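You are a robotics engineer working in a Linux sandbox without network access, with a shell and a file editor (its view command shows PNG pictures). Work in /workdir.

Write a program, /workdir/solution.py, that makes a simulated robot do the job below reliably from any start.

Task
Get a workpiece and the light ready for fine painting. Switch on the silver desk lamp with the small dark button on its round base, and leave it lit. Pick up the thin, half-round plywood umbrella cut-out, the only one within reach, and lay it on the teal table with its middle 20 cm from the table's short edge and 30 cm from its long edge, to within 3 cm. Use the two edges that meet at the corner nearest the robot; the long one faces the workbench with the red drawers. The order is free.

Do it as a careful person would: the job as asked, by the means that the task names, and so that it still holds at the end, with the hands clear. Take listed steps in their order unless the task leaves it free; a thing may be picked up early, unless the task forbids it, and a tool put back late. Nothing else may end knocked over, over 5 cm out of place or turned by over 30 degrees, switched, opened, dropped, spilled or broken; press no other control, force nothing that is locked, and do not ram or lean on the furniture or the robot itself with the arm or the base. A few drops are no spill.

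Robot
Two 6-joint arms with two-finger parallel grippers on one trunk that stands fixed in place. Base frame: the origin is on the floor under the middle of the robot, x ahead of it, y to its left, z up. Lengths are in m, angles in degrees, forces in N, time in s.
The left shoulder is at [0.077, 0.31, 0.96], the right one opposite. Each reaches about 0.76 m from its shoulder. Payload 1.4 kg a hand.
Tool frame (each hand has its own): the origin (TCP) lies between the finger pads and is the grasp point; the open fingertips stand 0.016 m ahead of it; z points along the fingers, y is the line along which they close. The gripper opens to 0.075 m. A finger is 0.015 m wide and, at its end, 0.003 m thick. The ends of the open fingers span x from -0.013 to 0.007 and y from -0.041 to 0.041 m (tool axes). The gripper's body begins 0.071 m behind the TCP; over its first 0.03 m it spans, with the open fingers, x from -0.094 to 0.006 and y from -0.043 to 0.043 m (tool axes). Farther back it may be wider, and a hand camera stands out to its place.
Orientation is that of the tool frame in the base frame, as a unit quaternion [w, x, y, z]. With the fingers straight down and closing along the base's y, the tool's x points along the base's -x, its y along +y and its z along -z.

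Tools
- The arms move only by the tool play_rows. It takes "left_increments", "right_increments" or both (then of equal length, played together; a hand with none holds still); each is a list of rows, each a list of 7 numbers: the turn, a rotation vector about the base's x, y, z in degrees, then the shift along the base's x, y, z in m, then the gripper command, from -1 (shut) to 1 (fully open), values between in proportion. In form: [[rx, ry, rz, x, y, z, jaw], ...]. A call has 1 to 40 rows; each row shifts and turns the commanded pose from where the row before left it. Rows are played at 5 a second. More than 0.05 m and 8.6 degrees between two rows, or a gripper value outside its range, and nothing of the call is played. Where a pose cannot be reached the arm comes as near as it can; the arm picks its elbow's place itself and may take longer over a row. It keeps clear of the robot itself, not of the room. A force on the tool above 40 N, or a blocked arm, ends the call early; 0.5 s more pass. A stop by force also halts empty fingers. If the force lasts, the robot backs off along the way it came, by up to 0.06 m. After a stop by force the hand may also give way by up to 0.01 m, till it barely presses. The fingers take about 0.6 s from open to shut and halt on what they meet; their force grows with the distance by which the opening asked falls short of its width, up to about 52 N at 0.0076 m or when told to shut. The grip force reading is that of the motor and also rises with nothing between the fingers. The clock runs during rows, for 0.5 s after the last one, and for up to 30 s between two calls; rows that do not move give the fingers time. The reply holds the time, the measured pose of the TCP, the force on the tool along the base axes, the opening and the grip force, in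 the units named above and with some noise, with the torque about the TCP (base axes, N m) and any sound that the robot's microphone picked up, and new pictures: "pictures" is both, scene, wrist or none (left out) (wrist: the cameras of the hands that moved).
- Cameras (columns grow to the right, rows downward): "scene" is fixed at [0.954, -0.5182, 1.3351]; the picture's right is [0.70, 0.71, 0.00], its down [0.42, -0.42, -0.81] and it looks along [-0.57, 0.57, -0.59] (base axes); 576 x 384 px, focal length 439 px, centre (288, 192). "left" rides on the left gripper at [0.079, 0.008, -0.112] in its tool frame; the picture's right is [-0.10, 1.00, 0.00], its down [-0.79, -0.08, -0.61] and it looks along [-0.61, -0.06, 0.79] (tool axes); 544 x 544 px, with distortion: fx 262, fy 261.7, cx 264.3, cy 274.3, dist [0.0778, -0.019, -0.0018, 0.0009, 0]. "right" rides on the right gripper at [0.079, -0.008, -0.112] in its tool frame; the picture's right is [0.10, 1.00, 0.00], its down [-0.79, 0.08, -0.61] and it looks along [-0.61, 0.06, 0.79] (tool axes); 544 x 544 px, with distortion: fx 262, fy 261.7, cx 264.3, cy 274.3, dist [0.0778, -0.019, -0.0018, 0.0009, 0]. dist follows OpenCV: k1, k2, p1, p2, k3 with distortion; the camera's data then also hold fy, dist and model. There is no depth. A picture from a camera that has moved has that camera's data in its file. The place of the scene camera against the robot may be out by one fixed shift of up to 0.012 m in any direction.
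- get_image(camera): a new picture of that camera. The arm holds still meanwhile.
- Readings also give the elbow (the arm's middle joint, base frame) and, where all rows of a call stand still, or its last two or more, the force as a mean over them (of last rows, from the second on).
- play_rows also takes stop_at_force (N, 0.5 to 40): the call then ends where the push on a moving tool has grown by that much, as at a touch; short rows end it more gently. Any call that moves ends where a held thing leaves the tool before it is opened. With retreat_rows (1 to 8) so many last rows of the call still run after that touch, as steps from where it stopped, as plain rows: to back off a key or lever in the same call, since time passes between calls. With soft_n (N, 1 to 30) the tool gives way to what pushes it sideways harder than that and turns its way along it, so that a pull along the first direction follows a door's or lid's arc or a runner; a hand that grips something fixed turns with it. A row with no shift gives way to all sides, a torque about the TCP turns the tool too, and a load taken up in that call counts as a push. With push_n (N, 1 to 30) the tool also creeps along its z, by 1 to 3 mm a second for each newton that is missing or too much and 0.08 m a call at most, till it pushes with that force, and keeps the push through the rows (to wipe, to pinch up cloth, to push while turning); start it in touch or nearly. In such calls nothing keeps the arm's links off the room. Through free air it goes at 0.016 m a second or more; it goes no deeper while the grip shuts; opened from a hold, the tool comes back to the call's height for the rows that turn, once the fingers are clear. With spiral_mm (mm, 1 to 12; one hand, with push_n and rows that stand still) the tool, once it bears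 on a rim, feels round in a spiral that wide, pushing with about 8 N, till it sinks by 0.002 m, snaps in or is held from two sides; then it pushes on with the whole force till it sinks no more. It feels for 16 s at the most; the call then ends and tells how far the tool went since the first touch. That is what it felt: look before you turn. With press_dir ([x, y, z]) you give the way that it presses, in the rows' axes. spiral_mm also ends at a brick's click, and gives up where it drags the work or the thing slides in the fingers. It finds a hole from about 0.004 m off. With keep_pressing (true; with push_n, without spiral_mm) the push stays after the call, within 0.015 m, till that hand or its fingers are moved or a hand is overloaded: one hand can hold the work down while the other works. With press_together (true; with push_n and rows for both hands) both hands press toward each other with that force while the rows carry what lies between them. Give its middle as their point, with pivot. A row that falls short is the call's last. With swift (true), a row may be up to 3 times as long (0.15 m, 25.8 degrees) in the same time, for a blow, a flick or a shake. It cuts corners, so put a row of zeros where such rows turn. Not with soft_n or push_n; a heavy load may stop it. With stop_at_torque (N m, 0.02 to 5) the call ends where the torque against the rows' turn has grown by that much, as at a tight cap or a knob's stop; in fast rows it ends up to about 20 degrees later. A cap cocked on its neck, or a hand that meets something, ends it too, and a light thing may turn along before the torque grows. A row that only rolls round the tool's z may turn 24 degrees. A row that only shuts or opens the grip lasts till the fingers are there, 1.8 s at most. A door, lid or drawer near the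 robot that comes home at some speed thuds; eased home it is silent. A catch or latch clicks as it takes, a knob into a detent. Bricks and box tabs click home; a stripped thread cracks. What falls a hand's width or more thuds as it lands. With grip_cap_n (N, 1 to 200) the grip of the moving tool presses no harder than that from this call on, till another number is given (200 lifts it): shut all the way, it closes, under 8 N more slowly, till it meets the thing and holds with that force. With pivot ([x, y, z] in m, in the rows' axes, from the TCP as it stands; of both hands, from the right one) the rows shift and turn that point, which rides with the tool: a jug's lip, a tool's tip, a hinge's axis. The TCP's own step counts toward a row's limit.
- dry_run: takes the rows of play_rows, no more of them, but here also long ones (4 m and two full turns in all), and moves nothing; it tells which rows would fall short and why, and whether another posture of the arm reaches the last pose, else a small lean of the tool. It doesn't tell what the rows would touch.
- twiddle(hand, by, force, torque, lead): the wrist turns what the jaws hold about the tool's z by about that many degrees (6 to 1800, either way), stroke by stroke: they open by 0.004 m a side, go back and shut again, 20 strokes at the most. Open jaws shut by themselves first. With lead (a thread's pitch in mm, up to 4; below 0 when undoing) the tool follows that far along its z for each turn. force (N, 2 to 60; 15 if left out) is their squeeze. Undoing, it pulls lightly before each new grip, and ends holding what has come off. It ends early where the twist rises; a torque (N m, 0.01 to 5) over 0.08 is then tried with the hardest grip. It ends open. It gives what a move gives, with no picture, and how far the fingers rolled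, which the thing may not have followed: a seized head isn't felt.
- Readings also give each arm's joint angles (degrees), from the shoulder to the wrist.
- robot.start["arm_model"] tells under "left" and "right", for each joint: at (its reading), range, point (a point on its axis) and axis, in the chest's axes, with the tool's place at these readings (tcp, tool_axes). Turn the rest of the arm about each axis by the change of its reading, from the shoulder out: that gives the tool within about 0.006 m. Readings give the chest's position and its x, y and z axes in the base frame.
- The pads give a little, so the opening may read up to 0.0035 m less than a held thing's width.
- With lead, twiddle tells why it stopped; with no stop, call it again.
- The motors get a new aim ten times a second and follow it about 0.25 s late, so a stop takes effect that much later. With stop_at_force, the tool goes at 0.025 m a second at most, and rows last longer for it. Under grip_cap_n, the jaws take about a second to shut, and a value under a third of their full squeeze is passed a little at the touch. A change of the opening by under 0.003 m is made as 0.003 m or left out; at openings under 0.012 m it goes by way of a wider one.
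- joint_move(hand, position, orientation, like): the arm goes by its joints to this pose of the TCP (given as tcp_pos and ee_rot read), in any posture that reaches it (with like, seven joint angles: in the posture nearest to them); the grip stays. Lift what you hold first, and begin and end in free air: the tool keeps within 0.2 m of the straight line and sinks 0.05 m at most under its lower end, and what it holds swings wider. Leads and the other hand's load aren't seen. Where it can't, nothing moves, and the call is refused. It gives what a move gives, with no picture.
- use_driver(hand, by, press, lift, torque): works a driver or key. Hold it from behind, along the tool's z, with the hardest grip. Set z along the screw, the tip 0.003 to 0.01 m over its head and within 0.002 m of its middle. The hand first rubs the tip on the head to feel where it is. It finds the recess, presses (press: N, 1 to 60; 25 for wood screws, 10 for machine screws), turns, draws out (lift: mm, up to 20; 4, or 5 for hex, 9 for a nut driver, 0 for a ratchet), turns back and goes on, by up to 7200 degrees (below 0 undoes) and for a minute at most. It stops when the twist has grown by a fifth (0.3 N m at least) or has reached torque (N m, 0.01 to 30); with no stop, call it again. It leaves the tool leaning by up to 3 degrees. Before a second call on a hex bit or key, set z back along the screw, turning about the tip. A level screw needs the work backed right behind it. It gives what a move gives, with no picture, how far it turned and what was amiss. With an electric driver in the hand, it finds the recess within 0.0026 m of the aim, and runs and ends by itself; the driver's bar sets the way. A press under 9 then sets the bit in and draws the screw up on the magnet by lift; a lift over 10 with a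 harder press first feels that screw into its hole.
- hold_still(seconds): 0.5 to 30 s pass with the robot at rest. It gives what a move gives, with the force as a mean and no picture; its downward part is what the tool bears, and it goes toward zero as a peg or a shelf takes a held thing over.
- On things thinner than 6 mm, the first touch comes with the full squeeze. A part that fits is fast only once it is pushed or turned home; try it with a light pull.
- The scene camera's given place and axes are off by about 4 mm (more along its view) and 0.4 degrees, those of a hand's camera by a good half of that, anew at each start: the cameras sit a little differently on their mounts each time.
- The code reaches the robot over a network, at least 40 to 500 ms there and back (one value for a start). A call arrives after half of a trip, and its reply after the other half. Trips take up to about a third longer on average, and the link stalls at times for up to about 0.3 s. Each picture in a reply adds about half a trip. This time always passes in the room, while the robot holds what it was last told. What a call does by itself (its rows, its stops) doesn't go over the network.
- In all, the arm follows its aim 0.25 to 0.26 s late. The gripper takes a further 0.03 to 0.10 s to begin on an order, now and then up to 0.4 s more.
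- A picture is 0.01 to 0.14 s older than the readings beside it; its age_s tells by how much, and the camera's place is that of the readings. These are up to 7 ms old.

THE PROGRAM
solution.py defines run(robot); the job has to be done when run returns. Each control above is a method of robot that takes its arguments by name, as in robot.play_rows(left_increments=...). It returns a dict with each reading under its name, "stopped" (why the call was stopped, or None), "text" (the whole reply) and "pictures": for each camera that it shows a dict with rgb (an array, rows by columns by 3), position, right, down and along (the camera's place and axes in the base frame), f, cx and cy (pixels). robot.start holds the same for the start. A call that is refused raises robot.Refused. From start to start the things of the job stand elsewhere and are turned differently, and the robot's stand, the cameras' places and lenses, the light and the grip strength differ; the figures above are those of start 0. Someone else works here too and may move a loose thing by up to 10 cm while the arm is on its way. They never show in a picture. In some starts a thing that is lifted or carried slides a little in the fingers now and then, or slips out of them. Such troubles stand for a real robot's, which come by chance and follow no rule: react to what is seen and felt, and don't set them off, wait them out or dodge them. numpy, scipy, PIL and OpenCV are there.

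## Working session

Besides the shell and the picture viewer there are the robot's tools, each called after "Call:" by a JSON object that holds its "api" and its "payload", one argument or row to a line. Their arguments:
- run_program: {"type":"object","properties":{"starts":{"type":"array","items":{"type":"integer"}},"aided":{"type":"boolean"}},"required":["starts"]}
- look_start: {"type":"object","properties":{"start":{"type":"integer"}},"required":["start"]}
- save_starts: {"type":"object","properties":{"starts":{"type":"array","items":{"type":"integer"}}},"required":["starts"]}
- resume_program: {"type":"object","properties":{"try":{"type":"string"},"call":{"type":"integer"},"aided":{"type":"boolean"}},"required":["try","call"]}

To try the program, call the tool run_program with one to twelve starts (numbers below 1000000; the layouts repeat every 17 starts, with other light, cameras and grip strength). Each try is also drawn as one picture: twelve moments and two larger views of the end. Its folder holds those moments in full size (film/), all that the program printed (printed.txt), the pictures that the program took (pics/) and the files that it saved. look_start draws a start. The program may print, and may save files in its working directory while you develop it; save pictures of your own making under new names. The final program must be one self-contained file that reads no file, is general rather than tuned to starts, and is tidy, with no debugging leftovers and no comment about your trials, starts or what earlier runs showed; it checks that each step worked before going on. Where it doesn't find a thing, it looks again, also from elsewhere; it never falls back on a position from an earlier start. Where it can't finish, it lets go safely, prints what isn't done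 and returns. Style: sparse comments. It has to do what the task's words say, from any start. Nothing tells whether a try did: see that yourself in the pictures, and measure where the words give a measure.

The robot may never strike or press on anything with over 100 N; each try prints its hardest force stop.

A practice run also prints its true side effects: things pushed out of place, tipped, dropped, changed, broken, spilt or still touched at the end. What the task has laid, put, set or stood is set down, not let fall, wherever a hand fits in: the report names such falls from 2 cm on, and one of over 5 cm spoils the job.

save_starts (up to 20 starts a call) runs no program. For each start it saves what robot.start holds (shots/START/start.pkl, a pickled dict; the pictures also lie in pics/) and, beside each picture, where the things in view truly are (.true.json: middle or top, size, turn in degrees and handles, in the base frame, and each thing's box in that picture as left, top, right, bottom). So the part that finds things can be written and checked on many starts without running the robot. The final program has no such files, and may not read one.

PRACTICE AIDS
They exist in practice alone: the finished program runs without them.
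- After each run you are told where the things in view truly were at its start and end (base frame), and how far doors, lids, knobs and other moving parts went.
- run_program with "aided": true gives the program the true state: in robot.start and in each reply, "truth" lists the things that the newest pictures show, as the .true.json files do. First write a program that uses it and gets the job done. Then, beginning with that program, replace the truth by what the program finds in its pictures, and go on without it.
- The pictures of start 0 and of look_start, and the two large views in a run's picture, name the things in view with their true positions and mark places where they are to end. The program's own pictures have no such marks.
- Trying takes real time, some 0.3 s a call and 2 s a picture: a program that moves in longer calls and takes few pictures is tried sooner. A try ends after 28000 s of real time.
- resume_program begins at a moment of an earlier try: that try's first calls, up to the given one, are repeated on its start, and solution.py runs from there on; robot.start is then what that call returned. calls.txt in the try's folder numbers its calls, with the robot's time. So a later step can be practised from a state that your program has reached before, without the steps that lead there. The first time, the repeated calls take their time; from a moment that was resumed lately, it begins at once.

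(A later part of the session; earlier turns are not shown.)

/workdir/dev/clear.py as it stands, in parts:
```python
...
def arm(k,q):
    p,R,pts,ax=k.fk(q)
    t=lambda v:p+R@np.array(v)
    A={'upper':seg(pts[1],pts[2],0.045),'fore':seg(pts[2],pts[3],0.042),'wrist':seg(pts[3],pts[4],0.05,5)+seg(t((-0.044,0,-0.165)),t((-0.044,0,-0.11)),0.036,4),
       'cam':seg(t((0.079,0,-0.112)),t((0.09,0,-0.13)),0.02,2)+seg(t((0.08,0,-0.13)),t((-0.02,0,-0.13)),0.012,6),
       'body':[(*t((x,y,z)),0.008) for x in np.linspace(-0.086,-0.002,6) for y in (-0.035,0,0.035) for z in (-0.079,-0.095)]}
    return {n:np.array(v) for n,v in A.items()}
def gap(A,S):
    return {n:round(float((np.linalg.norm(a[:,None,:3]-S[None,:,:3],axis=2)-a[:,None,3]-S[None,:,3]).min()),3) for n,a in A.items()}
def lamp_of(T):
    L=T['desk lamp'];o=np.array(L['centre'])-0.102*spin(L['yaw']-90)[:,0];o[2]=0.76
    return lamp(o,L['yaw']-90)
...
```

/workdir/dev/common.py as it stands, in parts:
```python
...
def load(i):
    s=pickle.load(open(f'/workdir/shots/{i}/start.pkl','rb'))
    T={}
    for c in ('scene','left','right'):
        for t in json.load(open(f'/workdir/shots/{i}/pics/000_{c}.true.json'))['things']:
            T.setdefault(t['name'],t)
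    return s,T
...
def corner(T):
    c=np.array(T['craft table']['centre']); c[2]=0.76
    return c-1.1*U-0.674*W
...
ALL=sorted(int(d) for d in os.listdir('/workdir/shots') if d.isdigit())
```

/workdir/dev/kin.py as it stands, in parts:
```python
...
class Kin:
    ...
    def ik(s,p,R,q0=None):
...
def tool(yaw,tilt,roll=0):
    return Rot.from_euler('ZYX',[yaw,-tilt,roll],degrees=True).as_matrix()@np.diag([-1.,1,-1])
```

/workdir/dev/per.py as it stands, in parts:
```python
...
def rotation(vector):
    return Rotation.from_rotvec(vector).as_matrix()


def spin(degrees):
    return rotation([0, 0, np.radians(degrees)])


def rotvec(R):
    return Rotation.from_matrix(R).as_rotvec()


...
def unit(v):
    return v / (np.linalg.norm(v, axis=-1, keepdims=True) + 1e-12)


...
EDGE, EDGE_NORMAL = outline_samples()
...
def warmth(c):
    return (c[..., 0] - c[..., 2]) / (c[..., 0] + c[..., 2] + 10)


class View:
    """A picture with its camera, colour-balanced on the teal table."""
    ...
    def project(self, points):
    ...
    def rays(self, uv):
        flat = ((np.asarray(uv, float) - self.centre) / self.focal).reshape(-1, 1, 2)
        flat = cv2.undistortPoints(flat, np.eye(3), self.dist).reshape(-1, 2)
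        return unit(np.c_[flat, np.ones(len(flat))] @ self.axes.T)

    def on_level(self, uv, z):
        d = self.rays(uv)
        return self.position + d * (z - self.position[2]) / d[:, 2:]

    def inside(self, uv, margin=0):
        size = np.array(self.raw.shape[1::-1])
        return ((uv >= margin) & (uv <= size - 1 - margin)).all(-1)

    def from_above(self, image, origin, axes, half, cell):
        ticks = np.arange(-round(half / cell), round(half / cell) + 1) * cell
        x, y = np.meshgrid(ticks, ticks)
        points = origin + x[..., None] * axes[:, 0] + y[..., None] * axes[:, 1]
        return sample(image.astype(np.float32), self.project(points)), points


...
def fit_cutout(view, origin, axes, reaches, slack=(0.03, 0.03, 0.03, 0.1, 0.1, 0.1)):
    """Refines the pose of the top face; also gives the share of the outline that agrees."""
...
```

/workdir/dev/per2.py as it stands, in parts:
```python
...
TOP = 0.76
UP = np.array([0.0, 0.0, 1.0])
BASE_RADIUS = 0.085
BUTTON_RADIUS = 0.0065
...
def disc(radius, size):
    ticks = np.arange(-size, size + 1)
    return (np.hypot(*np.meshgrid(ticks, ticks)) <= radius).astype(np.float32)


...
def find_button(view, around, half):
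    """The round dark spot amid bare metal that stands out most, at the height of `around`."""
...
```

Call:
{"api": "run_program", "payload": {
  "starts": [139,134,146,149,17,29,101,103,108,111],
  "aided": true
}}

```text
start 139: the program ran to its end; ended at 18 s after 9 calls; force stops 0; side effects: none; picture: runs/021_start139/film.png
truly, at the start (base frame, m): desk lamp switch middle [0.368, 0.108, 0.782], slid to -0.0 (shut 0.0, open 0.002); wooden umbrella middle [0.6, -0.154, 0.761], turned 45.0 degrees; craft table middle [1.461, 0.377, 0.739], turned 45.0 degrees; desk lamp middle [0.431, 0.05, 0.988], turned 80.0 degrees; desk lamp cord middle [0.511, 0.241, 0.768]; desk lamp plug middle [0.588, 0.331, 0.845], turned 45.0 degrees
truly, at the end (base frame, m): desk lamp switch middle [0.368, 0.108, 0.782], slid to -0.0 (shut 0.0, open 0.002); wooden umbrella middle [0.622, -0.108, 0.761], turned 41.0 degrees; craft table middle [1.461, 0.377, 0.739], turned 45.0 degrees; desk lamp middle [0.431, 0.05, 0.988], turned 80.0 degrees; desk lamp cord middle [0.511, 0.241, 0.768]; ink pad middle [0.707, -0.283, 0.768], turned 45.0 degrees; desk lamp plug middle [0.588, 0.331, 0.845], turned 45.0 degrees; art brush middle [0.747, -0.149, 0.853], turned 44.0 degrees; art brush middle [0.756, -0.158, 0.853], turned 46.0 degrees; brush pot middle [0.764, -0.142, 0.818], turned 45.0 degrees; rubber stamp middle [0.806, -0.382, 0.799], turned 45.0 degrees; water jug middle [0.778, 0.042, 0.865], turned -115.0 degrees; glue bottle middle [0.785, 0.219, 0.847], turned 55.0 degrees; rinsing glass middle [0.849, -0.099, 0.806], turned 45.0 degrees
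truly, parts that move: desk lamp switch slides from 0 (shut) to 2 (open) mm: -0 at the start, -0 to -0 on the way, -0 at the end

start 134: the program ran to its end; ended at 17 s after 9 calls; force stops 0; side effects: none; picture: runs/021_start134/film.png
truly, at the start (base frame, m): desk lamp switch middle [0.333, 0.143, 0.782], slid to -0.0 (shut 0.0, open 0.002); wooden umbrella middle [0.576, -0.112, 0.761], turned 45.0 degrees; craft table middle [1.426, 0.413, 0.739], turned 45.0 degrees; desk lamp middle [0.395, 0.085, 0.988], turned 80.0 degrees; desk lamp cord middle [0.475, 0.277, 0.768]; desk lamp plug middle [0.553, 0.366, 0.845], turned 45.0 degrees; glue bottle middle [0.75, 0.254, 0.847], turned 55.0 degrees; water jug middle [0.742, 0.078, 0.865], turned -115.0 degrees
truly, at the end (base frame, m): desk lamp switch middle [0.333, 0.143, 0.782], slid to -0.0 (shut 0.0, open 0.002); wooden umbrella middle [0.576, -0.112, 0.761], turned 45.0 degrees; craft table middle [1.426, 0.413, 0.739], turned 45.0 degrees; desk lamp middle [0.395, 0.085, 0.988], turned 80.0 degrees; desk lamp cord middle [0.475, 0.277, 0.768]; desk lamp plug middle [0.553, 0.366, 0.845], turned 45.0 degrees; ink pad middle [0.672, -0.248, 0.768], turned 45.0 degrees; art brush middle [0.712, -0.114, 0.853], turned 44.0 degrees; art brush middle [0.721, -0.123, 0.853], turned 46.0 degrees; brush pot middle [0.728, -0.106, 0.818], turned 45.0 degrees; rubber stamp middle [0.771, -0.347, 0.799], turned 45.0 degrees; water jug middle [0.742, 0.078, 0.865], turned -115.0 degrees; glue bottle middle [0.75, 0.254, 0.847], turned 55.0 degrees; rinsing glass middle [0.813, -0.064, 0.806], turned 45.0 degrees
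truly, parts that move: desk lamp switch slides from 0 (shut) to 2 (open) mm: -0 at the start, -0 to -0 on the way, -0 at the end

start 146: the program ran to its end; ended at 21 s after 9 calls; force stops 0; side effects: none; picture: runs/021_start146/film.png
truly, at the start (base frame, m): desk lamp switch middle [0.368, 0.037, 0.782], slid to -0.0 (shut 0.0, open 0.002); wooden umbrella middle [0.583, -0.261, 0.761], turned 45.0 degrees; craft table middle [1.461, 0.307, 0.739], turned 45.0 degrees; desk lamp middle [0.431, -0.021, 0.988], turned 80.0 degrees; desk lamp plug middle [0.588, 0.26, 0.845], turned 45.0 degrees; brush pot middle [0.764, -0.212, 0.818], turned 45.0 degrees; desk lamp cord middle [0.511, 0.171, 0.768]; ink pad middle [0.707, -0.354, 0.768], turned 45.0 degrees
truly, at the end (base frame, m): desk lamp switch middle [0.368, 0.037, 0.782], slid to -0.0 (shut 0.0, open 0.002); wooden umbrella middle [0.583, -0.261, 0.761], turned 45.0 degrees; craft table middle [1.461, 0.307, 0.739], turned 45.0 degrees; desk lamp middle [0.431, -0.021, 0.988], turned 80.0 degrees; desk lamp cord middle [0.511, 0.171, 0.768]; ink pad middle [0.707, -0.354, 0.768], turned 45.0 degrees; desk lamp plug middle [0.588, 0.26, 0.845], turned 45.0 degrees; art brush middle [0.747, -0.22, 0.853], turned 44.0 degrees; art brush middle [0.756, -0.229, 0.853], turned 46.0 degrees; brush pot middle [0.764, -0.212, 0.818], turned 45.0 degrees; rubber stamp middle [0.806, -0.453, 0.799], turned 45.0 degrees; water jug middle [0.778, -0.028, 0.865], turned -115.0 degrees; glue bottle middle [0.785, 0.148, 0.847], turned 55.0 degrees; rinsing glass middle [0.848, -0.17, 0.806], turned 45.0 degrees
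truly, parts that move: desk lamp switch slides from 0 (shut) to 2 (open) mm: -0 at the start, -0 to -0 on the way, -0 at the end

start 149: the program ran to its end; ended at 19 s after 9 calls; force stops 0; side effects: none; picture: runs/021_start149/film.png
truly, at the start (base frame, m): desk lamp switch middle [0.403, 0.143, 0.782], slid to -0.0 (shut 0.0, open 0.002); wooden umbrella middle [0.643, -0.122, 0.761], turned 45.0 degrees; craft table middle [1.496, 0.413, 0.739], turned 45.0 degrees; desk lamp middle [0.466, 0.085, 0.988], turned 80.0 degrees; desk lamp cord middle [0.546, 0.277, 0.768]; desk lamp plug middle [0.624, 0.366, 0.845], turned 45.0 degrees
truly, at the end (base frame, m): desk lamp switch middle [0.403, 0.143, 0.782], slid to -0.0 (shut 0.0, open 0.002); wooden umbrella middle [0.643, -0.122, 0.761], turned 45.0 degrees; craft table middle [1.496, 0.413, 0.739], turned 45.0 degrees; desk lamp middle [0.466, 0.085, 0.988], turned 80.0 degrees; desk lamp cord middle [0.546, 0.277, 0.768]; desk lamp plug middle [0.624, 0.366, 0.845], turned 45.0 degrees; ink pad middle [0.743, -0.248, 0.768], turned 45.0 degrees; art brush middle [0.782, -0.114, 0.853], turned 44.0 degrees; art brush middle [0.791, -0.123, 0.853], turned 46.0 degrees; brush pot middle [0.799, -0.106, 0.818], turned 45.0 degrees; rubber stamp middle [0.841, -0.347, 0.799], turned 45.0 degrees; water jug middle [0.813, 0.078, 0.865], turned -115.0 degrees; glue bottle middle [0.82, 0.254, 0.847], turned 55.0 degrees; rinsing glass middle [0.884, -0.064, 0.806], turned 45.0 degrees
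truly, parts that move: desk lamp switch slides from 0 (shut) to 2 (open) mm: -0 at the start, -0 to -0 on the way, -0 at the end

start 17: the program ran to its end; ended at 19 s after 9 calls; force stops 0; side effects: none; picture: runs/021_start17/film.png
truly, at the start (base frame, m): desk lamp switch middle [0.439, 0.108, 0.782], slid to -0.0 (shut 0.0, open 0.002); wooden umbrella middle [0.657, -0.201, 0.761], turned 45.0 degrees; craft table middle [1.532, 0.377, 0.739], turned 45.0 degrees; desk lamp middle [0.501, 0.049, 0.988], turned 80.0 degrees; desk lamp plug middle [0.659, 0.331, 0.845], turned 45.0 degrees; desk lamp cord middle [0.581, 0.241, 0.768]
truly, at the end (base frame, m): desk lamp switch middle [0.439, 0.108, 0.782], slid to -0.0 (shut 0.0, open 0.002); wooden umbrella middle [0.657, -0.201, 0.761], turned 45.0 degrees; craft table middle [1.532, 0.377, 0.739], turned 45.0 degrees; desk lamp middle [0.501, 0.049, 0.988], turned 80.0 degrees; desk lamp cord middle [0.581, 0.241, 0.768]; desk lamp plug middle [0.659, 0.331, 0.845], turned 45.0 degrees; ink pad middle [0.778, -0.283, 0.768], turned 45.0 degrees; art brush middle [0.818, -0.149, 0.853], turned 44.0 degrees; art brush middle [0.827, -0.158, 0.853], turned 46.0 degrees; brush pot middle [0.834, -0.142, 0.818], turned 45.0 degrees; rubber stamp middle [0.877, -0.382, 0.799], turned 45.0 degrees; water jug middle [0.849, 0.042, 0.865], turned -115.0 degrees; glue bottle middle [0.856, 0.219, 0.847], turned 55.0 degrees; rinsing glass middle [0.919, -0.099, 0.806], turned 45.0 degrees
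truly, parts that move: desk lamp switch slides from 0 (shut) to 2 (open) mm: -0 at the start, -0 to -0 on the way, -0 at the end

start 29: the program ran to its end; ended at 18 s after 9 calls; force stops 0; side effects: none; picture: runs/021_start29/film.png
truly, at the start (base frame, m): desk lamp switch middle [0.368, 0.108, 0.782], slid to -0.0 (shut 0.0, open 0.002); wooden umbrella middle [0.588, -0.187, 0.761], turned 45.0 degrees; craft table middle [1.461, 0.377, 0.739], turned 45.0 degrees; desk lamp middle [0.431, 0.05, 0.988], turned 80.0 degrees; desk lamp cord middle [0.511, 0.241, 0.768]; desk lamp plug middle [0.588, 0.331, 0.845], turned 45.0 degrees; glue bottle middle [0.785, 0.219, 0.847], turned 55.0 degrees; water jug middle [0.778, 0.042, 0.865], turned -115.0 degrees
truly, at the end (base frame, m): desk lamp switch middle [0.368, 0.108, 0.782], slid to -0.0 (shut 0.0, open 0.002); wooden umbrella middle [0.588, -0.187, 0.761], turned 45.0 degrees; craft table middle [1.461, 0.377, 0.739], turned 45.0 degrees; desk lamp middle [0.431, 0.05, 0.988], turned 80.0 degrees; desk lamp cord middle [0.511, 0.241, 0.768]; ink pad middle [0.707, -0.283, 0.768], turned 45.0 degrees; desk lamp plug middle [0.588, 0.331, 0.845], turned 45.0 degrees; art brush middle [0.747, -0.149, 0.853], turned 44.0 degrees; art brush middle [0.756, -0.158, 0.853], turned 46.0 degrees; brush pot middle [0.764, -0.142, 0.818], turned 45.0 degrees; rubber stamp middle [0.806, -0.382, 0.799], turned 45.0 degrees; water jug middle [0.778, 0.042, 0.865], turned -115.0 degrees; glue bottle middle [0.785, 0.219, 0.847], turned 55.0 degrees; rinsing glass middle [0.849, -0.099, 0.806], turned 45.0 degrees
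truly, parts that move: desk lamp switch slides from 0 (shut) to 2 (open) mm: -0 at the start, -0 to -0 on the way, -0 at the end

start 101: the program ran to its end; ended at 19 s after 9 calls; force stops 0; side effects: none; picture: runs/021_start101/film.png
truly, at the start (base frame, m): desk lamp switch middle [0.333, 0.143, 0.782], slid to -0.0 (shut 0.0, open 0.002); wooden umbrella middle [0.552, -0.159, 0.761], turned 45.0 degrees; craft table middle [1.426, 0.413, 0.739], turned 45.0 degrees; desk lamp middle [0.395, 0.085, 0.988], turned 80.0 degrees; desk lamp cord middle [0.475, 0.277, 0.768]; desk lamp plug middle [0.553, 0.366, 0.845], turned 45.0 degrees; art brush middle [0.712, -0.114, 0.853], turned 44.0 degrees; art brush middle [0.721, -0.123, 0.853], turned 46.0 degrees; brush pot middle [0.728, -0.106, 0.818], turned 45.0 degrees; ink pad middle [0.672, -0.248, 0.768], turned 45.0 degrees; water jug middle [0.742, 0.078, 0.865], turned -115.0 degrees; glue bottle middle [0.75, 0.254, 0.847], turned 55.0 degrees
truly, at the end (base frame, m): desk lamp switch middle [0.333, 0.143, 0.782], slid to -0.0 (shut 0.0, open 0.002); wooden umbrella middle [0.552, -0.159, 0.761], turned 45.0 degrees; craft table middle [1.426, 0.413, 0.739], turned 45.0 degrees; desk lamp middle [0.395, 0.085, 0.988], turned 80.0 degrees; desk lamp cord middle [0.475, 0.277, 0.768]; ink pad middle [0.672, -0.248, 0.768], turned 45.0 degrees; art brush middle [0.712, -0.114, 0.853], turned 44.0 degrees; desk lamp plug middle [0.553, 0.366, 0.845], turned 45.0 degrees; art brush middle [0.721, -0.123, 0.853], turned 46.0 degrees; brush pot middle [0.728, -0.106, 0.818], turned 45.0 degrees; rubber stamp middle [0.771, -0.347, 0.799], turned 45.0 degrees; water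 jug middle [0.742, 0.078, 0.865], turned -115.0 degrees; rinsing glass middle [0.813, -0.064, 0.806], turned 45.0 degrees; glue bottle middle [0.75, 0.254, 0.847], turned 55.0 degrees
truly, parts that move: desk lamp switch slides from 0 (shut) to 2 (open) mm: -0 at the start, -0 to -0 on the way, -0 at the end

start 103: the program ran to its end; ended at 19 s after 9 calls; force stops 0; side effects: none; picture: runs/021_start103/film.png
truly, at the start (base frame, m): desk lamp switch middle [0.403, 0.143, 0.782], slid to -0.0 (shut 0.0, open 0.002); wooden umbrella middle [0.607, -0.151, 0.761], turned 45.0 degrees; craft table middle [1.496, 0.413, 0.739], turned 45.0 degrees; desk lamp middle [0.466, 0.085, 0.988], turned 80.0 degrees; desk lamp cord middle [0.546, 0.277, 0.768]; desk lamp plug middle [0.624, 0.366, 0.845], turned 45.0 degrees; art brush middle [0.782, -0.114, 0.853], turned 44.0 degrees; art brush middle [0.791, -0.123, 0.853], turned 46.0 degrees; ink pad middle [0.743, -0.248, 0.768], turned 45.0 degrees
truly, at the end (base frame, m): desk lamp switch middle [0.403, 0.143, 0.782], slid to -0.0 (shut 0.0, open 0.002); wooden umbrella middle [0.607, -0.151, 0.761], turned 45.0 degrees; craft table middle [1.496, 0.413, 0.739], turned 45.0 degrees; desk lamp middle [0.466, 0.085, 0.988], turned 80.0 degrees; desk lamp cord middle [0.546, 0.277, 0.768]; desk lamp plug middle [0.624, 0.366, 0.845], turned 45.0 degrees; ink pad middle [0.743, -0.248, 0.768], turned 45.0 degrees; art brush middle [0.782, -0.114, 0.853], turned 44.0 degrees; art brush middle [0.791, -0.123, 0.853], turned 46.0 degrees; brush pot middle [0.799, -0.106, 0.818], turned 45.0 degrees; rubber stamp middle [0.841, -0.347, 0.799], turned 45.0 degrees; water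 jug middle [0.813, 0.078, 0.865], turned -115.0 degrees; glue bottle middle [0.82, 0.254, 0.847], turned 55.0 degrees; rinsing glass middle [0.884, -0.064, 0.806], turned 45.0 degrees
truly, parts that move: desk lamp switch slides from 0 (shut) to 2 (open) mm: -0 at the start, -0 to -0 on the way, -0 at the end

start 108: the program ran to its end; ended at 18 s after 9 calls; force stops 0; side effects: none; picture: runs/021_start108/film.png
truly, at the start (base frame, m): desk lamp switch middle [0.332, 0.144, 0.782], slid to -0.0 (shut 0.0, open 0.002); wooden umbrella middle [0.593, -0.103, 0.761], turned 45.0 degrees; craft table middle [1.426, 0.413, 0.739], turned 45.0 degrees; desk lamp middle [0.395, 0.085, 0.988], turned 80.0 degrees; desk lamp cord middle [0.475, 0.277, 0.768]; desk lamp plug middle [0.553, 0.366, 0.845], turned 45.0 degrees; art brush middle [0.712, -0.114, 0.853], turned 44.0 degrees; art brush middle [0.721, -0.123, 0.853], turned 46.0 degrees; brush pot middle [0.728, -0.106, 0.818], turned 45.0 degrees; water jug middle [0.742, 0.078, 0.865], turned -115.0 degrees; ink pad middle [0.672, -0.248, 0.768], turned 45.0 degrees; glue bottle middle [0.75, 0.255, 0.847], turned 55.0 degrees
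truly, at the end (base frame, m): desk lamp switch middle [0.332, 0.144, 0.782], slid to -0.0 (shut 0.0, open 0.002); wooden umbrella middle [0.593, -0.103, 0.761], turned 45.0 degrees; craft table middle [1.426, 0.413, 0.739], turned 45.0 degrees; desk lamp middle [0.395, 0.085, 0.988], turned 80.0 degrees; desk lamp cord middle [0.475, 0.277, 0.768]; ink pad middle [0.672, -0.248, 0.768], turned 45.0 degrees; desk lamp plug middle [0.553, 0.366, 0.845], turned 45.0 degrees; art brush middle [0.712, -0.114, 0.853], turned 44.0 degrees; art brush middle [0.721, -0.123, 0.853], turned 46.0 degrees; brush pot middle [0.728, -0.106, 0.818], turned 45.0 degrees; rubber stamp middle [0.771, -0.346, 0.799], turned 45.0 degrees; water jug middle [0.742, 0.078, 0.865], turned -115.0 degrees; glue bottle middle [0.75, 0.255, 0.847], turned 55.0 degrees; rinsing glass middle [0.813, -0.064, 0.806], turned 45.0 degrees
truly, parts that move: desk lamp switch slides from 0 (shut) to 2 (open) mm: -0 at the start, -0 to -0 on the way, -0 at the end

start 111: the program ran to its end; ended at 19 s after 9 calls; force stops 0; side effects: none; picture: runs/021_start111/film.png
truly, at the start (base frame, m): desk lamp switch middle [0.333, 0.143, 0.782], slid to -0.0 (shut 0.0, open 0.002); wooden umbrella middle [0.603, -0.082, 0.761], turned 45.0 degrees; craft table middle [1.426, 0.413, 0.739], turned 45.0 degrees; desk lamp middle [0.395, 0.085, 0.988], turned 80.0 degrees; desk lamp cord middle [0.475, 0.277, 0.768]; desk lamp plug middle [0.553, 0.366, 0.845], turned 45.0 degrees; glue bottle middle [0.75, 0.254, 0.847], turned 55.0 degrees; water jug middle [0.742, 0.078, 0.865], turned -115.0 degrees; ball of twine middle [0.728, 0.417, 0.795], turned 45.0 degrees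; art brush middle [0.712, -0.114, 0.853], turned 44.0 degrees; art brush middle [0.721, -0.123, 0.853], turned 46.0 degrees
truly, at the end (base frame, m): desk lamp switch middle [0.333, 0.143, 0.782], slid to -0.0 (shut 0.0, open 0.002); wooden umbrella middle [0.603, -0.082, 0.761], turned 45.0 degrees; craft table middle [1.426, 0.413, 0.739], turned 45.0 degrees; desk lamp middle [0.395, 0.085, 0.988], turned 80.0 degrees; desk lamp cord middle [0.475, 0.277, 0.768]; desk lamp plug middle [0.553, 0.366, 0.845], turned 45.0 degrees; ink pad middle [0.672, -0.248, 0.768], turned 45.0 degrees; art brush middle [0.712, -0.114, 0.853], turned 44.0 degrees; art brush middle [0.721, -0.123, 0.853], turned 46.0 degrees; brush pot middle [0.728, -0.106, 0.818], turned 45.0 degrees; rubber stamp middle [0.771, -0.347, 0.799], turned 45.0 degrees; water jug middle [0.742, 0.078, 0.865], turned -115.0 degrees; glue bottle middle [0.75, 0.254, 0.847], turned 55.0 degrees; rinsing glass middle [0.813, -0.064, 0.806], turned 45.0 degrees
truly, parts that move: desk lamp switch slides from 0 (shut) to 2 (open) mm: -0 at the start, -0 to -0 on the way, -0 at the end
```

```bash
cd /workdir/dev; python3 - <<'E'
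from common import *
ims=[]
for st,ks in ((139,'CAN'),(146,('B','N','L1'))):
    D=pickle.load(open(f'/workdir/runs/021_start{st}/data.pkl','rb'))
    ims.append(np.hstack([np.asarray(D[k]['pic']['rgb'])[:,:,::-1] for k in ks]))
cv2.imwrite('../out/a.png',cv2.resize(np.vstack(ims),None,fx=0.85,fy=0.85,interpolation=cv2.INTER_AREA))
E
```

```text
(no output)
```

View /workdir/out/a.png

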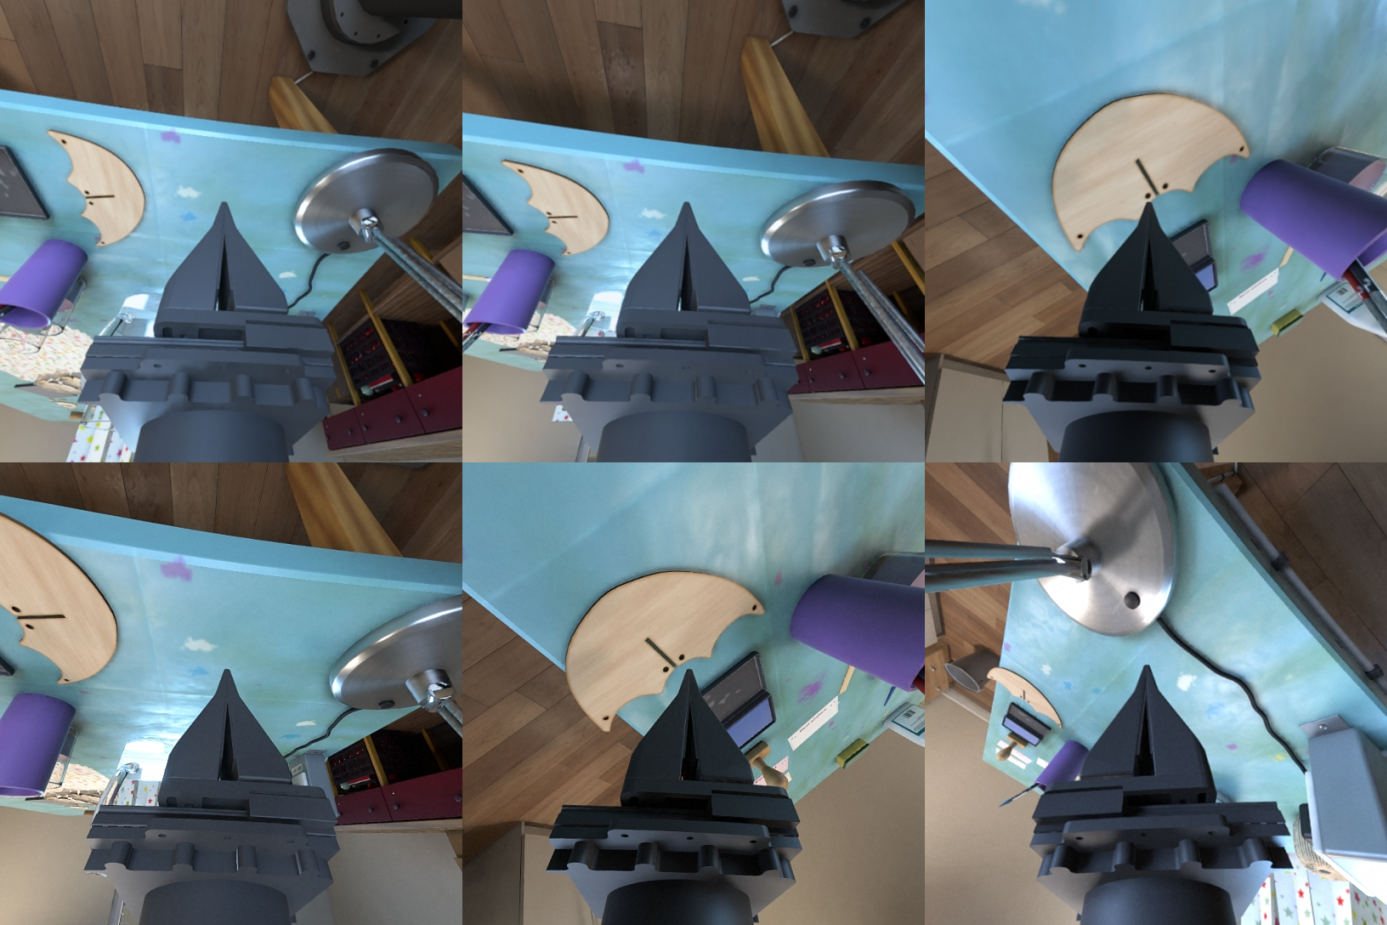

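```bash
cd /workdir/dev; cat > per3.py <<'E'
from per import *
from per2 import disc,TOP,UP,BASE_RADIUS,BUTTON_RADIUS,find_button
SLAB=0.042
def turn(view,E,about):
    view.position=about+E@(view.position-about);view.axes=E@view.axes
def upright(normal):
    axis=np.cross(normal,UP)
    return rotation(unit(axis)*np.arctan2(np.linalg.norm(axis),normal[2]))
def cloth(view):
    soft=cv2.GaussianBlur(view.image,(0,0),1.0);r,g,b=np.moveaxis(soft,2,0)
    return (warmth(soft)<-0.09)&(g>1.15*r)&(b<1.3*g)&(g>45)
def search(view, origin, axes, half, yaws=range(0,360,5)):
    cell, n = 0.003, 42
    evidence, points = view.from_above(np.dstack([view.wood, view.teal]), origin, axes, half+n*cell, cell)
    wood, teal = evidence[..., 0].copy(), evidence[..., 1].copy()
    best = (-np.inf,)
    for yaw in yaws:
        body = np.zeros((2 * n + 1, 2 * n + 1), np.uint8)
        corners = (EDGE @ spin(yaw).T)[:, :2] / cell + n
        cv2.fillPoly(body, [np.round(corners * 16).astype(np.int32)], 1, shift=4)
        ring = (cv2.dilate(body, np.ones((9, 9), np.uint8)) - body).astype(np.float32)
        body = body.astype(np.float32)
        score = (cv2.filter2D(wood, -1, body - 1.5 * ring) + cv2.filter2D(teal, -1, 0.2 * ring - body))[n:-n,n:-n]
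        at = np.unravel_index(score.argmax(), score.shape)
        best = max(best, (score[at] / body.sum(), yaw, at))
    return points[n:-n,n:-n][best[2]], axes @ spin(best[1]), best[0]
def find_edges(view, top, yaws, near, radius=0.6):
    mask = cv2.morphologyEx(cloth(view).astype(np.uint8), cv2.MORPH_OPEN, np.ones((3, 3)))
    points, inward = [np.zeros((0,3))], [np.zeros((0,3))]
    for contour in cv2.findContours(mask, cv2.RETR_EXTERNAL, cv2.CHAIN_APPROX_NONE)[0]:
        uv=contour[:,0]
        p = view.on_level(uv, top)
        keep = view.inside(uv, 3)&(view.rays(uv)[:,2]<-0.2)&(np.linalg.norm(p-near,axis=1)<radius)&(len(uv)>100)
        points.append(p[keep])
        inward.append(np.cross(UP, unit(np.roll(p, -5, 0) - np.roll(p, 5, 0)))[keep])
    points, inward = np.vstack(points), np.vstack(inward)
    def edge(direction):
        facing = points[inward @ direction > 0.95]
        depth = facing @ direction
        close = np.abs(depth[:, None] - depth) < 0.003
        return facing[close[close.sum(1).argmax()]] if len(facing) else facing
    yaw=max(yaws,key=lambda yaw:len(edge(spin(yaw)[:, 0]))+len(edge(-spin(yaw)[:, 1])))
    lines=[edge(spin(yaw)[:, 0]),edge(-spin(yaw)[:, 1])]
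    def misfit(x):
        return np.concatenate([(l-l.mean(0))@spin(x[0])[:,k] for k,l in enumerate(lines) if len(l)]+[[0]])
    yaw=least_squares(misfit,[yaw]).x[0]
    out=[]
    for l,d in zip(lines,(spin(yaw)[:,0],-spin(yaw)[:,1])):
        if len(l)<20: out.append((None,len(l)));continue
        m=l.mean(0);beyond=max(0,(m-view.position)@d)
        out.append((m+d*beyond*SLAB/(view.position[2]-top),len(l)))
    return yaw,out
def find_lamp_base(view, corner, axes):
    cell = 0.003
    evidence, points = view.from_above(np.dstack([view.teal, np.ones_like(view.teal)]),
                                       corner + axes @ [0.15, -0.15, 0.012], axes, 0.25, cell)
    teal, seen = evidence[..., 0].copy(), evidence[..., 1]
    local = (points - corner) @ axes
    on_table = (local[..., 0] > 0) & (local[..., 1] < 0)
    radius = BASE_RADIUS / cell
    body, ring = disc(radius - 1, 36), disc(radius + 6, 36) - disc(radius + 1, 36)
    score = (cv2.filter2D(teal + 0.5 * ~on_table, -1, ring / ring.sum())
             - 2 * cv2.filter2D(np.maximum(teal, 1 - on_table * seen), -1, body / body.sum()))
    at = np.unravel_index(score.argmax(), score.shape)
    return points[at], score[at]
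E
cat > t8.py <<'E'
from common import *
from per3 import *
for f in sorted(glob.glob('/workdir/runs/021*/data.pkl')):
    D=pickle.load(open(f,'rb'));print(f.split('/')[3])
    for k in 'CAN':
        d=D[k];v=View(d['pic']);c=d['c'];tr=np.array(d['umb']['centre']);tr[2]=0.763
        o,R,sc=search(v,tr,np.eye(3),0.15);o,R,g=fit_cutout(v,o,R,(25,16,10,6,4,3) if k=='N' else (12,8,6,4,3,3))
        E=upright(R[:,2]);turn(v,E,d['p']);o=d['p']+E@(o-d['p'])
        yaw,(s,l)=find_edges(v,o[2]-0.003,np.arange(35,55.),o)
        A=spin(yaw);E2=spin(45-yaw)
        eu=((o-s[0])@A[:,0]-(tr-c)@U)*1000 if s[0] is not None else np.nan
        ew=(-(o-l[0])@A[:,1]-(tr-c)@W)*1000 if l[0] is not None else np.nan
        X=d['p']+E2@(o-d['p'])
        txt=''
        if k!='N' and l[0] is not None:
            cc=s[0]+A[:,1]*((l[0]-s[0])@A[:,1])
            b,bs=find_lamp_base(v,cc,A);bb,ks,k2=find_button(v,np.array([*b[:2],o[2]+0.022]),0.085)
            txt=' base %s %.2f btn %s %.2f %.2f'%((((b-cc)@A)[:2]*1000).round(),bs,((d['p']+E2@(bb-d['p'])-d['b'])*1000).round(),ks,k2)
        print(' ',k,'%.2f %.2f'%(sc,g),'E',np.degrees(rotvec(E2@E)).round(1),'off',((X-tr)*1000).round(),'n',s[1],l[1],'eu %.0f ew %.0f'%(eu,ew),txt)
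E
python3 t8.py
```

```text
021_start101
  C 0.98 0.97 E [-3.   2.   0.5] off [ 0.  9. -1.] n 477 97 eu -0 ew 0  base [ 78. -87.] 0.43 btn [-4.  7. -1.] 0.12 0.02
  A 0.90 0.97 E [-2.5  2.3  1. ] off [ 2. 10.  1.] n 538 59 eu 0 ew 8  base [ 81. -93.] 0.40 btn [-5.  8.  1.] 0.12 -0.01
  N 0.95 0.90 E [-0.8  3.2  0.3] off [ 2. -2.  6.] n 174 55 eu -1 ew -528 
021_start103
  C 1.02 0.97 E [1.5 0.1 1.5] off [-1.  4.  0.] n 454 110 eu -2 ew -0  base [ 81. -90.] 0.69 btn [-1.  3.  0.] 0.09 0.02
  A 0.99 0.95 E [ 1.5 -0.4  2.2] off [-1.  4. -1.] n 538 69 eu -2 ew 2  base [ 81. -93.] 0.67 btn [-34. -48.  -1.] 0.10 0.03
  N 0.96 0.93 E [ 1.1 -0.8  2.4] off [ 5. -1. -1.] n 175 62 eu -2 ew -514 
021_start108
  C 1.02 0.96 E [ 0.7 -0.3 -1.8] off [ 2. -1.  1.] n 538 85 eu -1 ew 3  base [ 78. -90.] 0.39 btn [-0. -2.  1.] 0.01 0.00
  A 1.01 0.95 E [ 1.  -0.1 -1.3] off [ 2. -1.  0.] n 538 56 eu -1 ew 5  base [ 285. -279.] 0.36 btn [197.  -2.   0.] 0.01 0.00
  N 1.00 0.96 E [ 2.1  0.2 -1.3] off [-3.  1. -2.] n 190 64 eu -2 ew -517 
021_start111
  C 1.03 0.97 E [ 1.1  0.2 -1.6] off [ 8. -1. -2.] n 525 104 eu -1 ew 3  base [ 81. -90.] 0.44 btn [-46. -40.  -2.] 0.15 0.12
  A 1.01 0.95 E [ 1.3  0.4 -1.1] off [ 8.  1. -2.] n 538 56 eu -0 ew 6  base [ 81. -93.] 0.40 btn [ 1. -1. -2.] 0.02 -0.02
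  N 0.98 0.97 E [ 2.3  0.6 -1.9] off [ 0. -3. -4.] n 142 14 eu -2 ew nan 
021_start134
  C 0.74 0.99 E [ 2.1 -3.3  3.2] off [  6. -10.  -9.] n 536 104 eu -0 ew 3  base [ 81. -90.] 0.40 btn [ 3. -9. -9.] 0.11 -0.00
  A 0.52 0.96 E [ 1.7 -3.9  3.3] off [  6.  -6. -11.] n 538 66 eu -0 ew 5  base [ 81. -93.] 0.44 btn [  0.  -9. -11.] 0.11 -0.00
  N 0.64 0.98 E [ 0.3 -4.   2.5] off [ 10.  -6. -14.] n 201 13 eu -1 ew nan 
021_start139
  C 0.92 0.98 E [-3.1  2.6  1.3] off [-1.  4. -0.] n 530 105 eu -1 ew 2  base [ 81. -90.] 0.60 btn [-4.  4. -0.] 0.13 0.04
  A 0.77 0.98 E [-2.8  2.8  1.4] off [-1.  3.  3.] n 538 67 eu -1 ew 4  base [ 81. -93.] 0.58 btn [-36. -50.   3.] 0.06 0.05
  N 0.82 0.94 E [-1.1  4.3  0.3] off [-3. -2. 10.] n 188 62 eu -2 ew -509 
021_start146
  C 0.95 0.90 E [2.1 2.1 2. ] off [-0.  4.  0.] n 486 112 eu -2 ew 4  base [ 81. -90.] 0.53 btn [-21. -87.   0.] -0.00 -0.01
  A 0.96 0.89 E [2.  1.4 2.5] off [-0.  2.  1.] n 538 74 eu -2 ew 3  base [ 81. -90.] 0.49 btn [-6. -2.  1.] 0.09 -0.00
  N 0.97 0.93 E [1.9 1.8 2.3] off [ 2. -1.  4.] n 154 60 eu -2 ew -525 
021_start149
  C 0.97 0.98 E [ 2.5 -1.4 -1.4] off [ 2. -8.  1.] n 538 96 eu -1 ew 2  base [ 81. -93.] 0.63 btn [-0. -8.  1.] 0.15 -0.00
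  A 0.88 0.97 E [ 2.6 -1.4 -0.9] off [ 1. -7. -2.] n 538 62 eu -1 ew 2  base [ 78. -93.] 0.54 btn [ -3. -12.  -2.] 0.15 0.04
  N 0.92 0.98 E [ 3.1 -1.1 -1.1] off [ 0. -1. -5.] n 194 22 eu -1 ew -987 
021_start17
  C 0.96 0.90 E [ 2.3 -1.   1.5] off [ 5.  1. -4.] n 484 100 eu -2 ew 1  base [ 81. -90.] 0.65 btn [ 2.  0. -4.] 0.13 0.08
  A 0.82 0.86 E [ 2.2 -1.3  2.3] off [ 6.  2. -6.] n 538 73 eu -2 ew 5  base [ 81. -93.] 0.62 btn [ 0.  0. -6.] 0.10 0.06
  N 0.84 0.89 E [ 1.4 -1.9  2.3] off [  6.  -2. -10.] n 143 57 eu -2 ew -534 
021_start29
  C 0.87 0.98 E [-1.8  4.5  1.3] off [ 0. 10. -2.] n 501 116 eu -2 ew 3  base [ 81. -90.] 0.57 btn [-2. 12. -2.] 0.10 -0.01
  A 0.73 0.96 E [-1.4  4.4  1.8] off [2. 9. 2.] n 533 67 eu -2 ew 4  base [ 78. -93.] 0.53 btn [-4.  5.  2.] 0.07 0.02
  N 0.86 0.88 E [0.4 5.1 1.8] off [ 1. -3.  8.] n 169 58 eu -2 ew -525 
```

```bash
cd /workdir/dev; cat > t9.py <<'E'
from common import *
from per3 import *
res=[]
for i in ALL:
    s,T=load(i);v=View(s['pictures']['scene']);c=corner(T)
    yaw,(a,b)=find_edges(v,TOP,np.arange(0,90.),np.array([0.3,0,TOP]),0.7)
    res.append((round(yaw-45,1),i,a[1],b[1]))
res.sort();print(res[:6],res[-6:],np.std([r[0] for r in res]),min(r[2]+r[3] for r in res))
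for f in sorted(glob.glob('/workdir/runs/021*/data.pkl')):
    D=pickle.load(open(f,'rb'));out=[]
    for k in ('L1','L2','L3'):
        d=D[k];v=View(d['pic']);b,s1,s2=find_button(v,d['b']-[0.02,0.02,0.0015],0.11)
        out.append('%s %.2f %.2f'%(((b-d['b'])[:2]*1000).round(),s1,s2))
    print(f.split('/')[3],*out,sep=' | ')
E
python3 t9.py
cat > t10.py <<'E'
from clear import *
from per3 import *
D=pickle.load(open('/workdir/runs/021_start139/data.pkl','rb'));d=D['C'];v=View(d['pic']);c=d['c']
cp=d['R'].T@(v.position-d['p']);cR=d['R'].T@v.axes
m=np.zeros((544,544),np.uint8)
cv2.fillPoly(m,[np.array([(258,232),(270,232),(285,275),(340,335),(345,362),(395,370),(400,470),(360,544),(130,544),(90,450),(95,395),(180,385),(185,330),(240,280)])],1)
s,T=load(139);k=Kin(s,'right');L=lamp_of(T)
P=lambda u,w,z=0:c+np.multiply.outer(u,U)+np.multiply.outer(w,W)+[0,0,z]
def vis(X):
    uv=v.project(X);ok=v.inside(uv,6);i=np.clip(uv.astype(int),0,543);return ok&(m[i[:,1],i[:,0]]==0),uv
res=[]
for u in (-0.03,0,0.03):
 for w in (0.27,0.30,0.33):
  for z in (0.16,0.19):
   for yaw in (45,52,60):
    for tilt in (10,18,26):
        R=tool(yaw,tilt);p=P(u,w,z);v.position=p+R@cp;v.axes=R@cR
        pl=[vis(P(a,b)+EDGE@spin(45).T)[0].mean() for a,b in ((0.07,0.47),(0.2,0.44),(0.2,0.3))]
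        ok,uv=vis(P(np.linspace(0.19,0.39,100),np.zeros(100)));le=(np.linalg.norm(np.diff(uv,axis=0),axis=1)*ok[1:]).sum()
        a=np.linspace(0,6.28,40);lb=vis(P(0.081+0.085*np.cos(a),0.092+0.085*np.sin(a),0.01))[0].mean()
        q,e=k.ik(p,R);g=min(gap(arm(k,q),L).values())
        if pl[0]>0.95 and pl[1]>0.9 and g>0.05 and e<1e-4: res.append((round(pl[2],2),round(le),round(lb,2),g,u,w,z,yaw,tilt,round(v.position[2]-0.76,2)))
for r in sorted(res,key=lambda r:-(min(r[0],0.95)*100+r[1]+50*r[2]))[:14]: print(*r)
E
python3 t10.py
```

```text
[(np.float64(-45.1), 146, 157, 36), (np.float64(-0.9), 6, 162, 161), (np.float64(-0.9), 144, 124, 163), (np.float64(-0.8), 148, 116, 143), (np.float64(-0.7), 120, 139, 86), (np.float64(-0.7), 158, 168, 158)] [(np.float64(0.7), 131, 136, 123), (np.float64(0.8), 32, 233, 126), (np.float64(0.8), 159, 271, 82), (np.float64(0.9), 4, 220, 93), (np.float64(0.9), 9, 246, 113), (np.float64(0.9), 138, 276, 139)] 4.586196463510157 180
021_start101 | [-12.  11.] 0.81 0.00 | [-10.   9.] 0.68 0.14 | [-8.  9.] 0.59 0.04
021_start103 | [-4.  0.] 0.73 0.05 | [-4. -1.] 0.65 0.17 | [-3. -1.] 0.53 0.13
021_start108 | [-2.  2.] 0.67 0.00 | [-2.  0.] 0.56 0.03 | [-2. -1.] 0.51 0.09
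021_start111 | [ 2. -4.] 0.67 0.00 | [-2. -6.] 0.56 0.00 | [-2. -5.] 0.31 0.02
021_start134 | [-4. -2.] 0.66 0.00 | [-4. -2.] 0.56 0.07 | [-3. -2.] 0.43 0.02
021_start139 | [-5. -1.] 0.67 0.05 | [-2. -2.] 0.56 0.07 | [-2. -3.] 0.43 0.06
021_start146 | [-5. -6.] 0.58 0.02 | [-4. -6.] 0.53 0.07 | [-4. -5.] 0.35 0.05
021_start149 | [  6. -11.] 0.57 0.04 | [  3. -10.] 0.46 0.10 | [ 2. -8.] 0.26 0.08
021_start17 | [  6. -10.] 0.50 0.13 | [ 2. -9.] 0.44 0.05 | [-2. -4.] 0.27 0.09
021_start29 | [ 7. -6.] 0.62 0.12 | [ 2. -8.] 0.51 0.06 | [ 1. -7.] 0.33 0.08
0.88 79 0.98 0.112 -0.03 0.3 0.19 45 26 0.26
0.89 76 1.0 0.117 -0.03 0.33 0.19 52 26 0.26
0.83 86 0.9 0.071 0 0.3 0.19 45 18 0.27
0.84 76 1.0 0.125 -0.03 0.33 0.16 52 26 0.23
0.79 84 0.85 0.073 0 0.33 0.16 52 18 0.24
0.78 77 1.0 0.099 -0.03 0.3 0.19 45 18 0.27
0.8 75 1.0 0.104 -0.03 0.33 0.19 52 18 0.27
0.78 83 0.78 0.113 -0.03 0.33 0.19 45 26 0.26
0.75 72 1.0 0.1 -0.03 0.3 0.19 52 18 0.27
0.65 82 1.0 0.058 0 0.33 0.19 52 10 0.29
0.76 70 1.0 0.107 -0.03 0.33 0.19 60 18 0.27
0.67 90 0.75 0.072 0 0.33 0.19 45 18 0.27
0.7 73 1.0 0.057 0 0.33 0.19 60 10 0.29
0.64 76 1.0 0.102 -0.03 0.33 0.16 52 18 0.24
```

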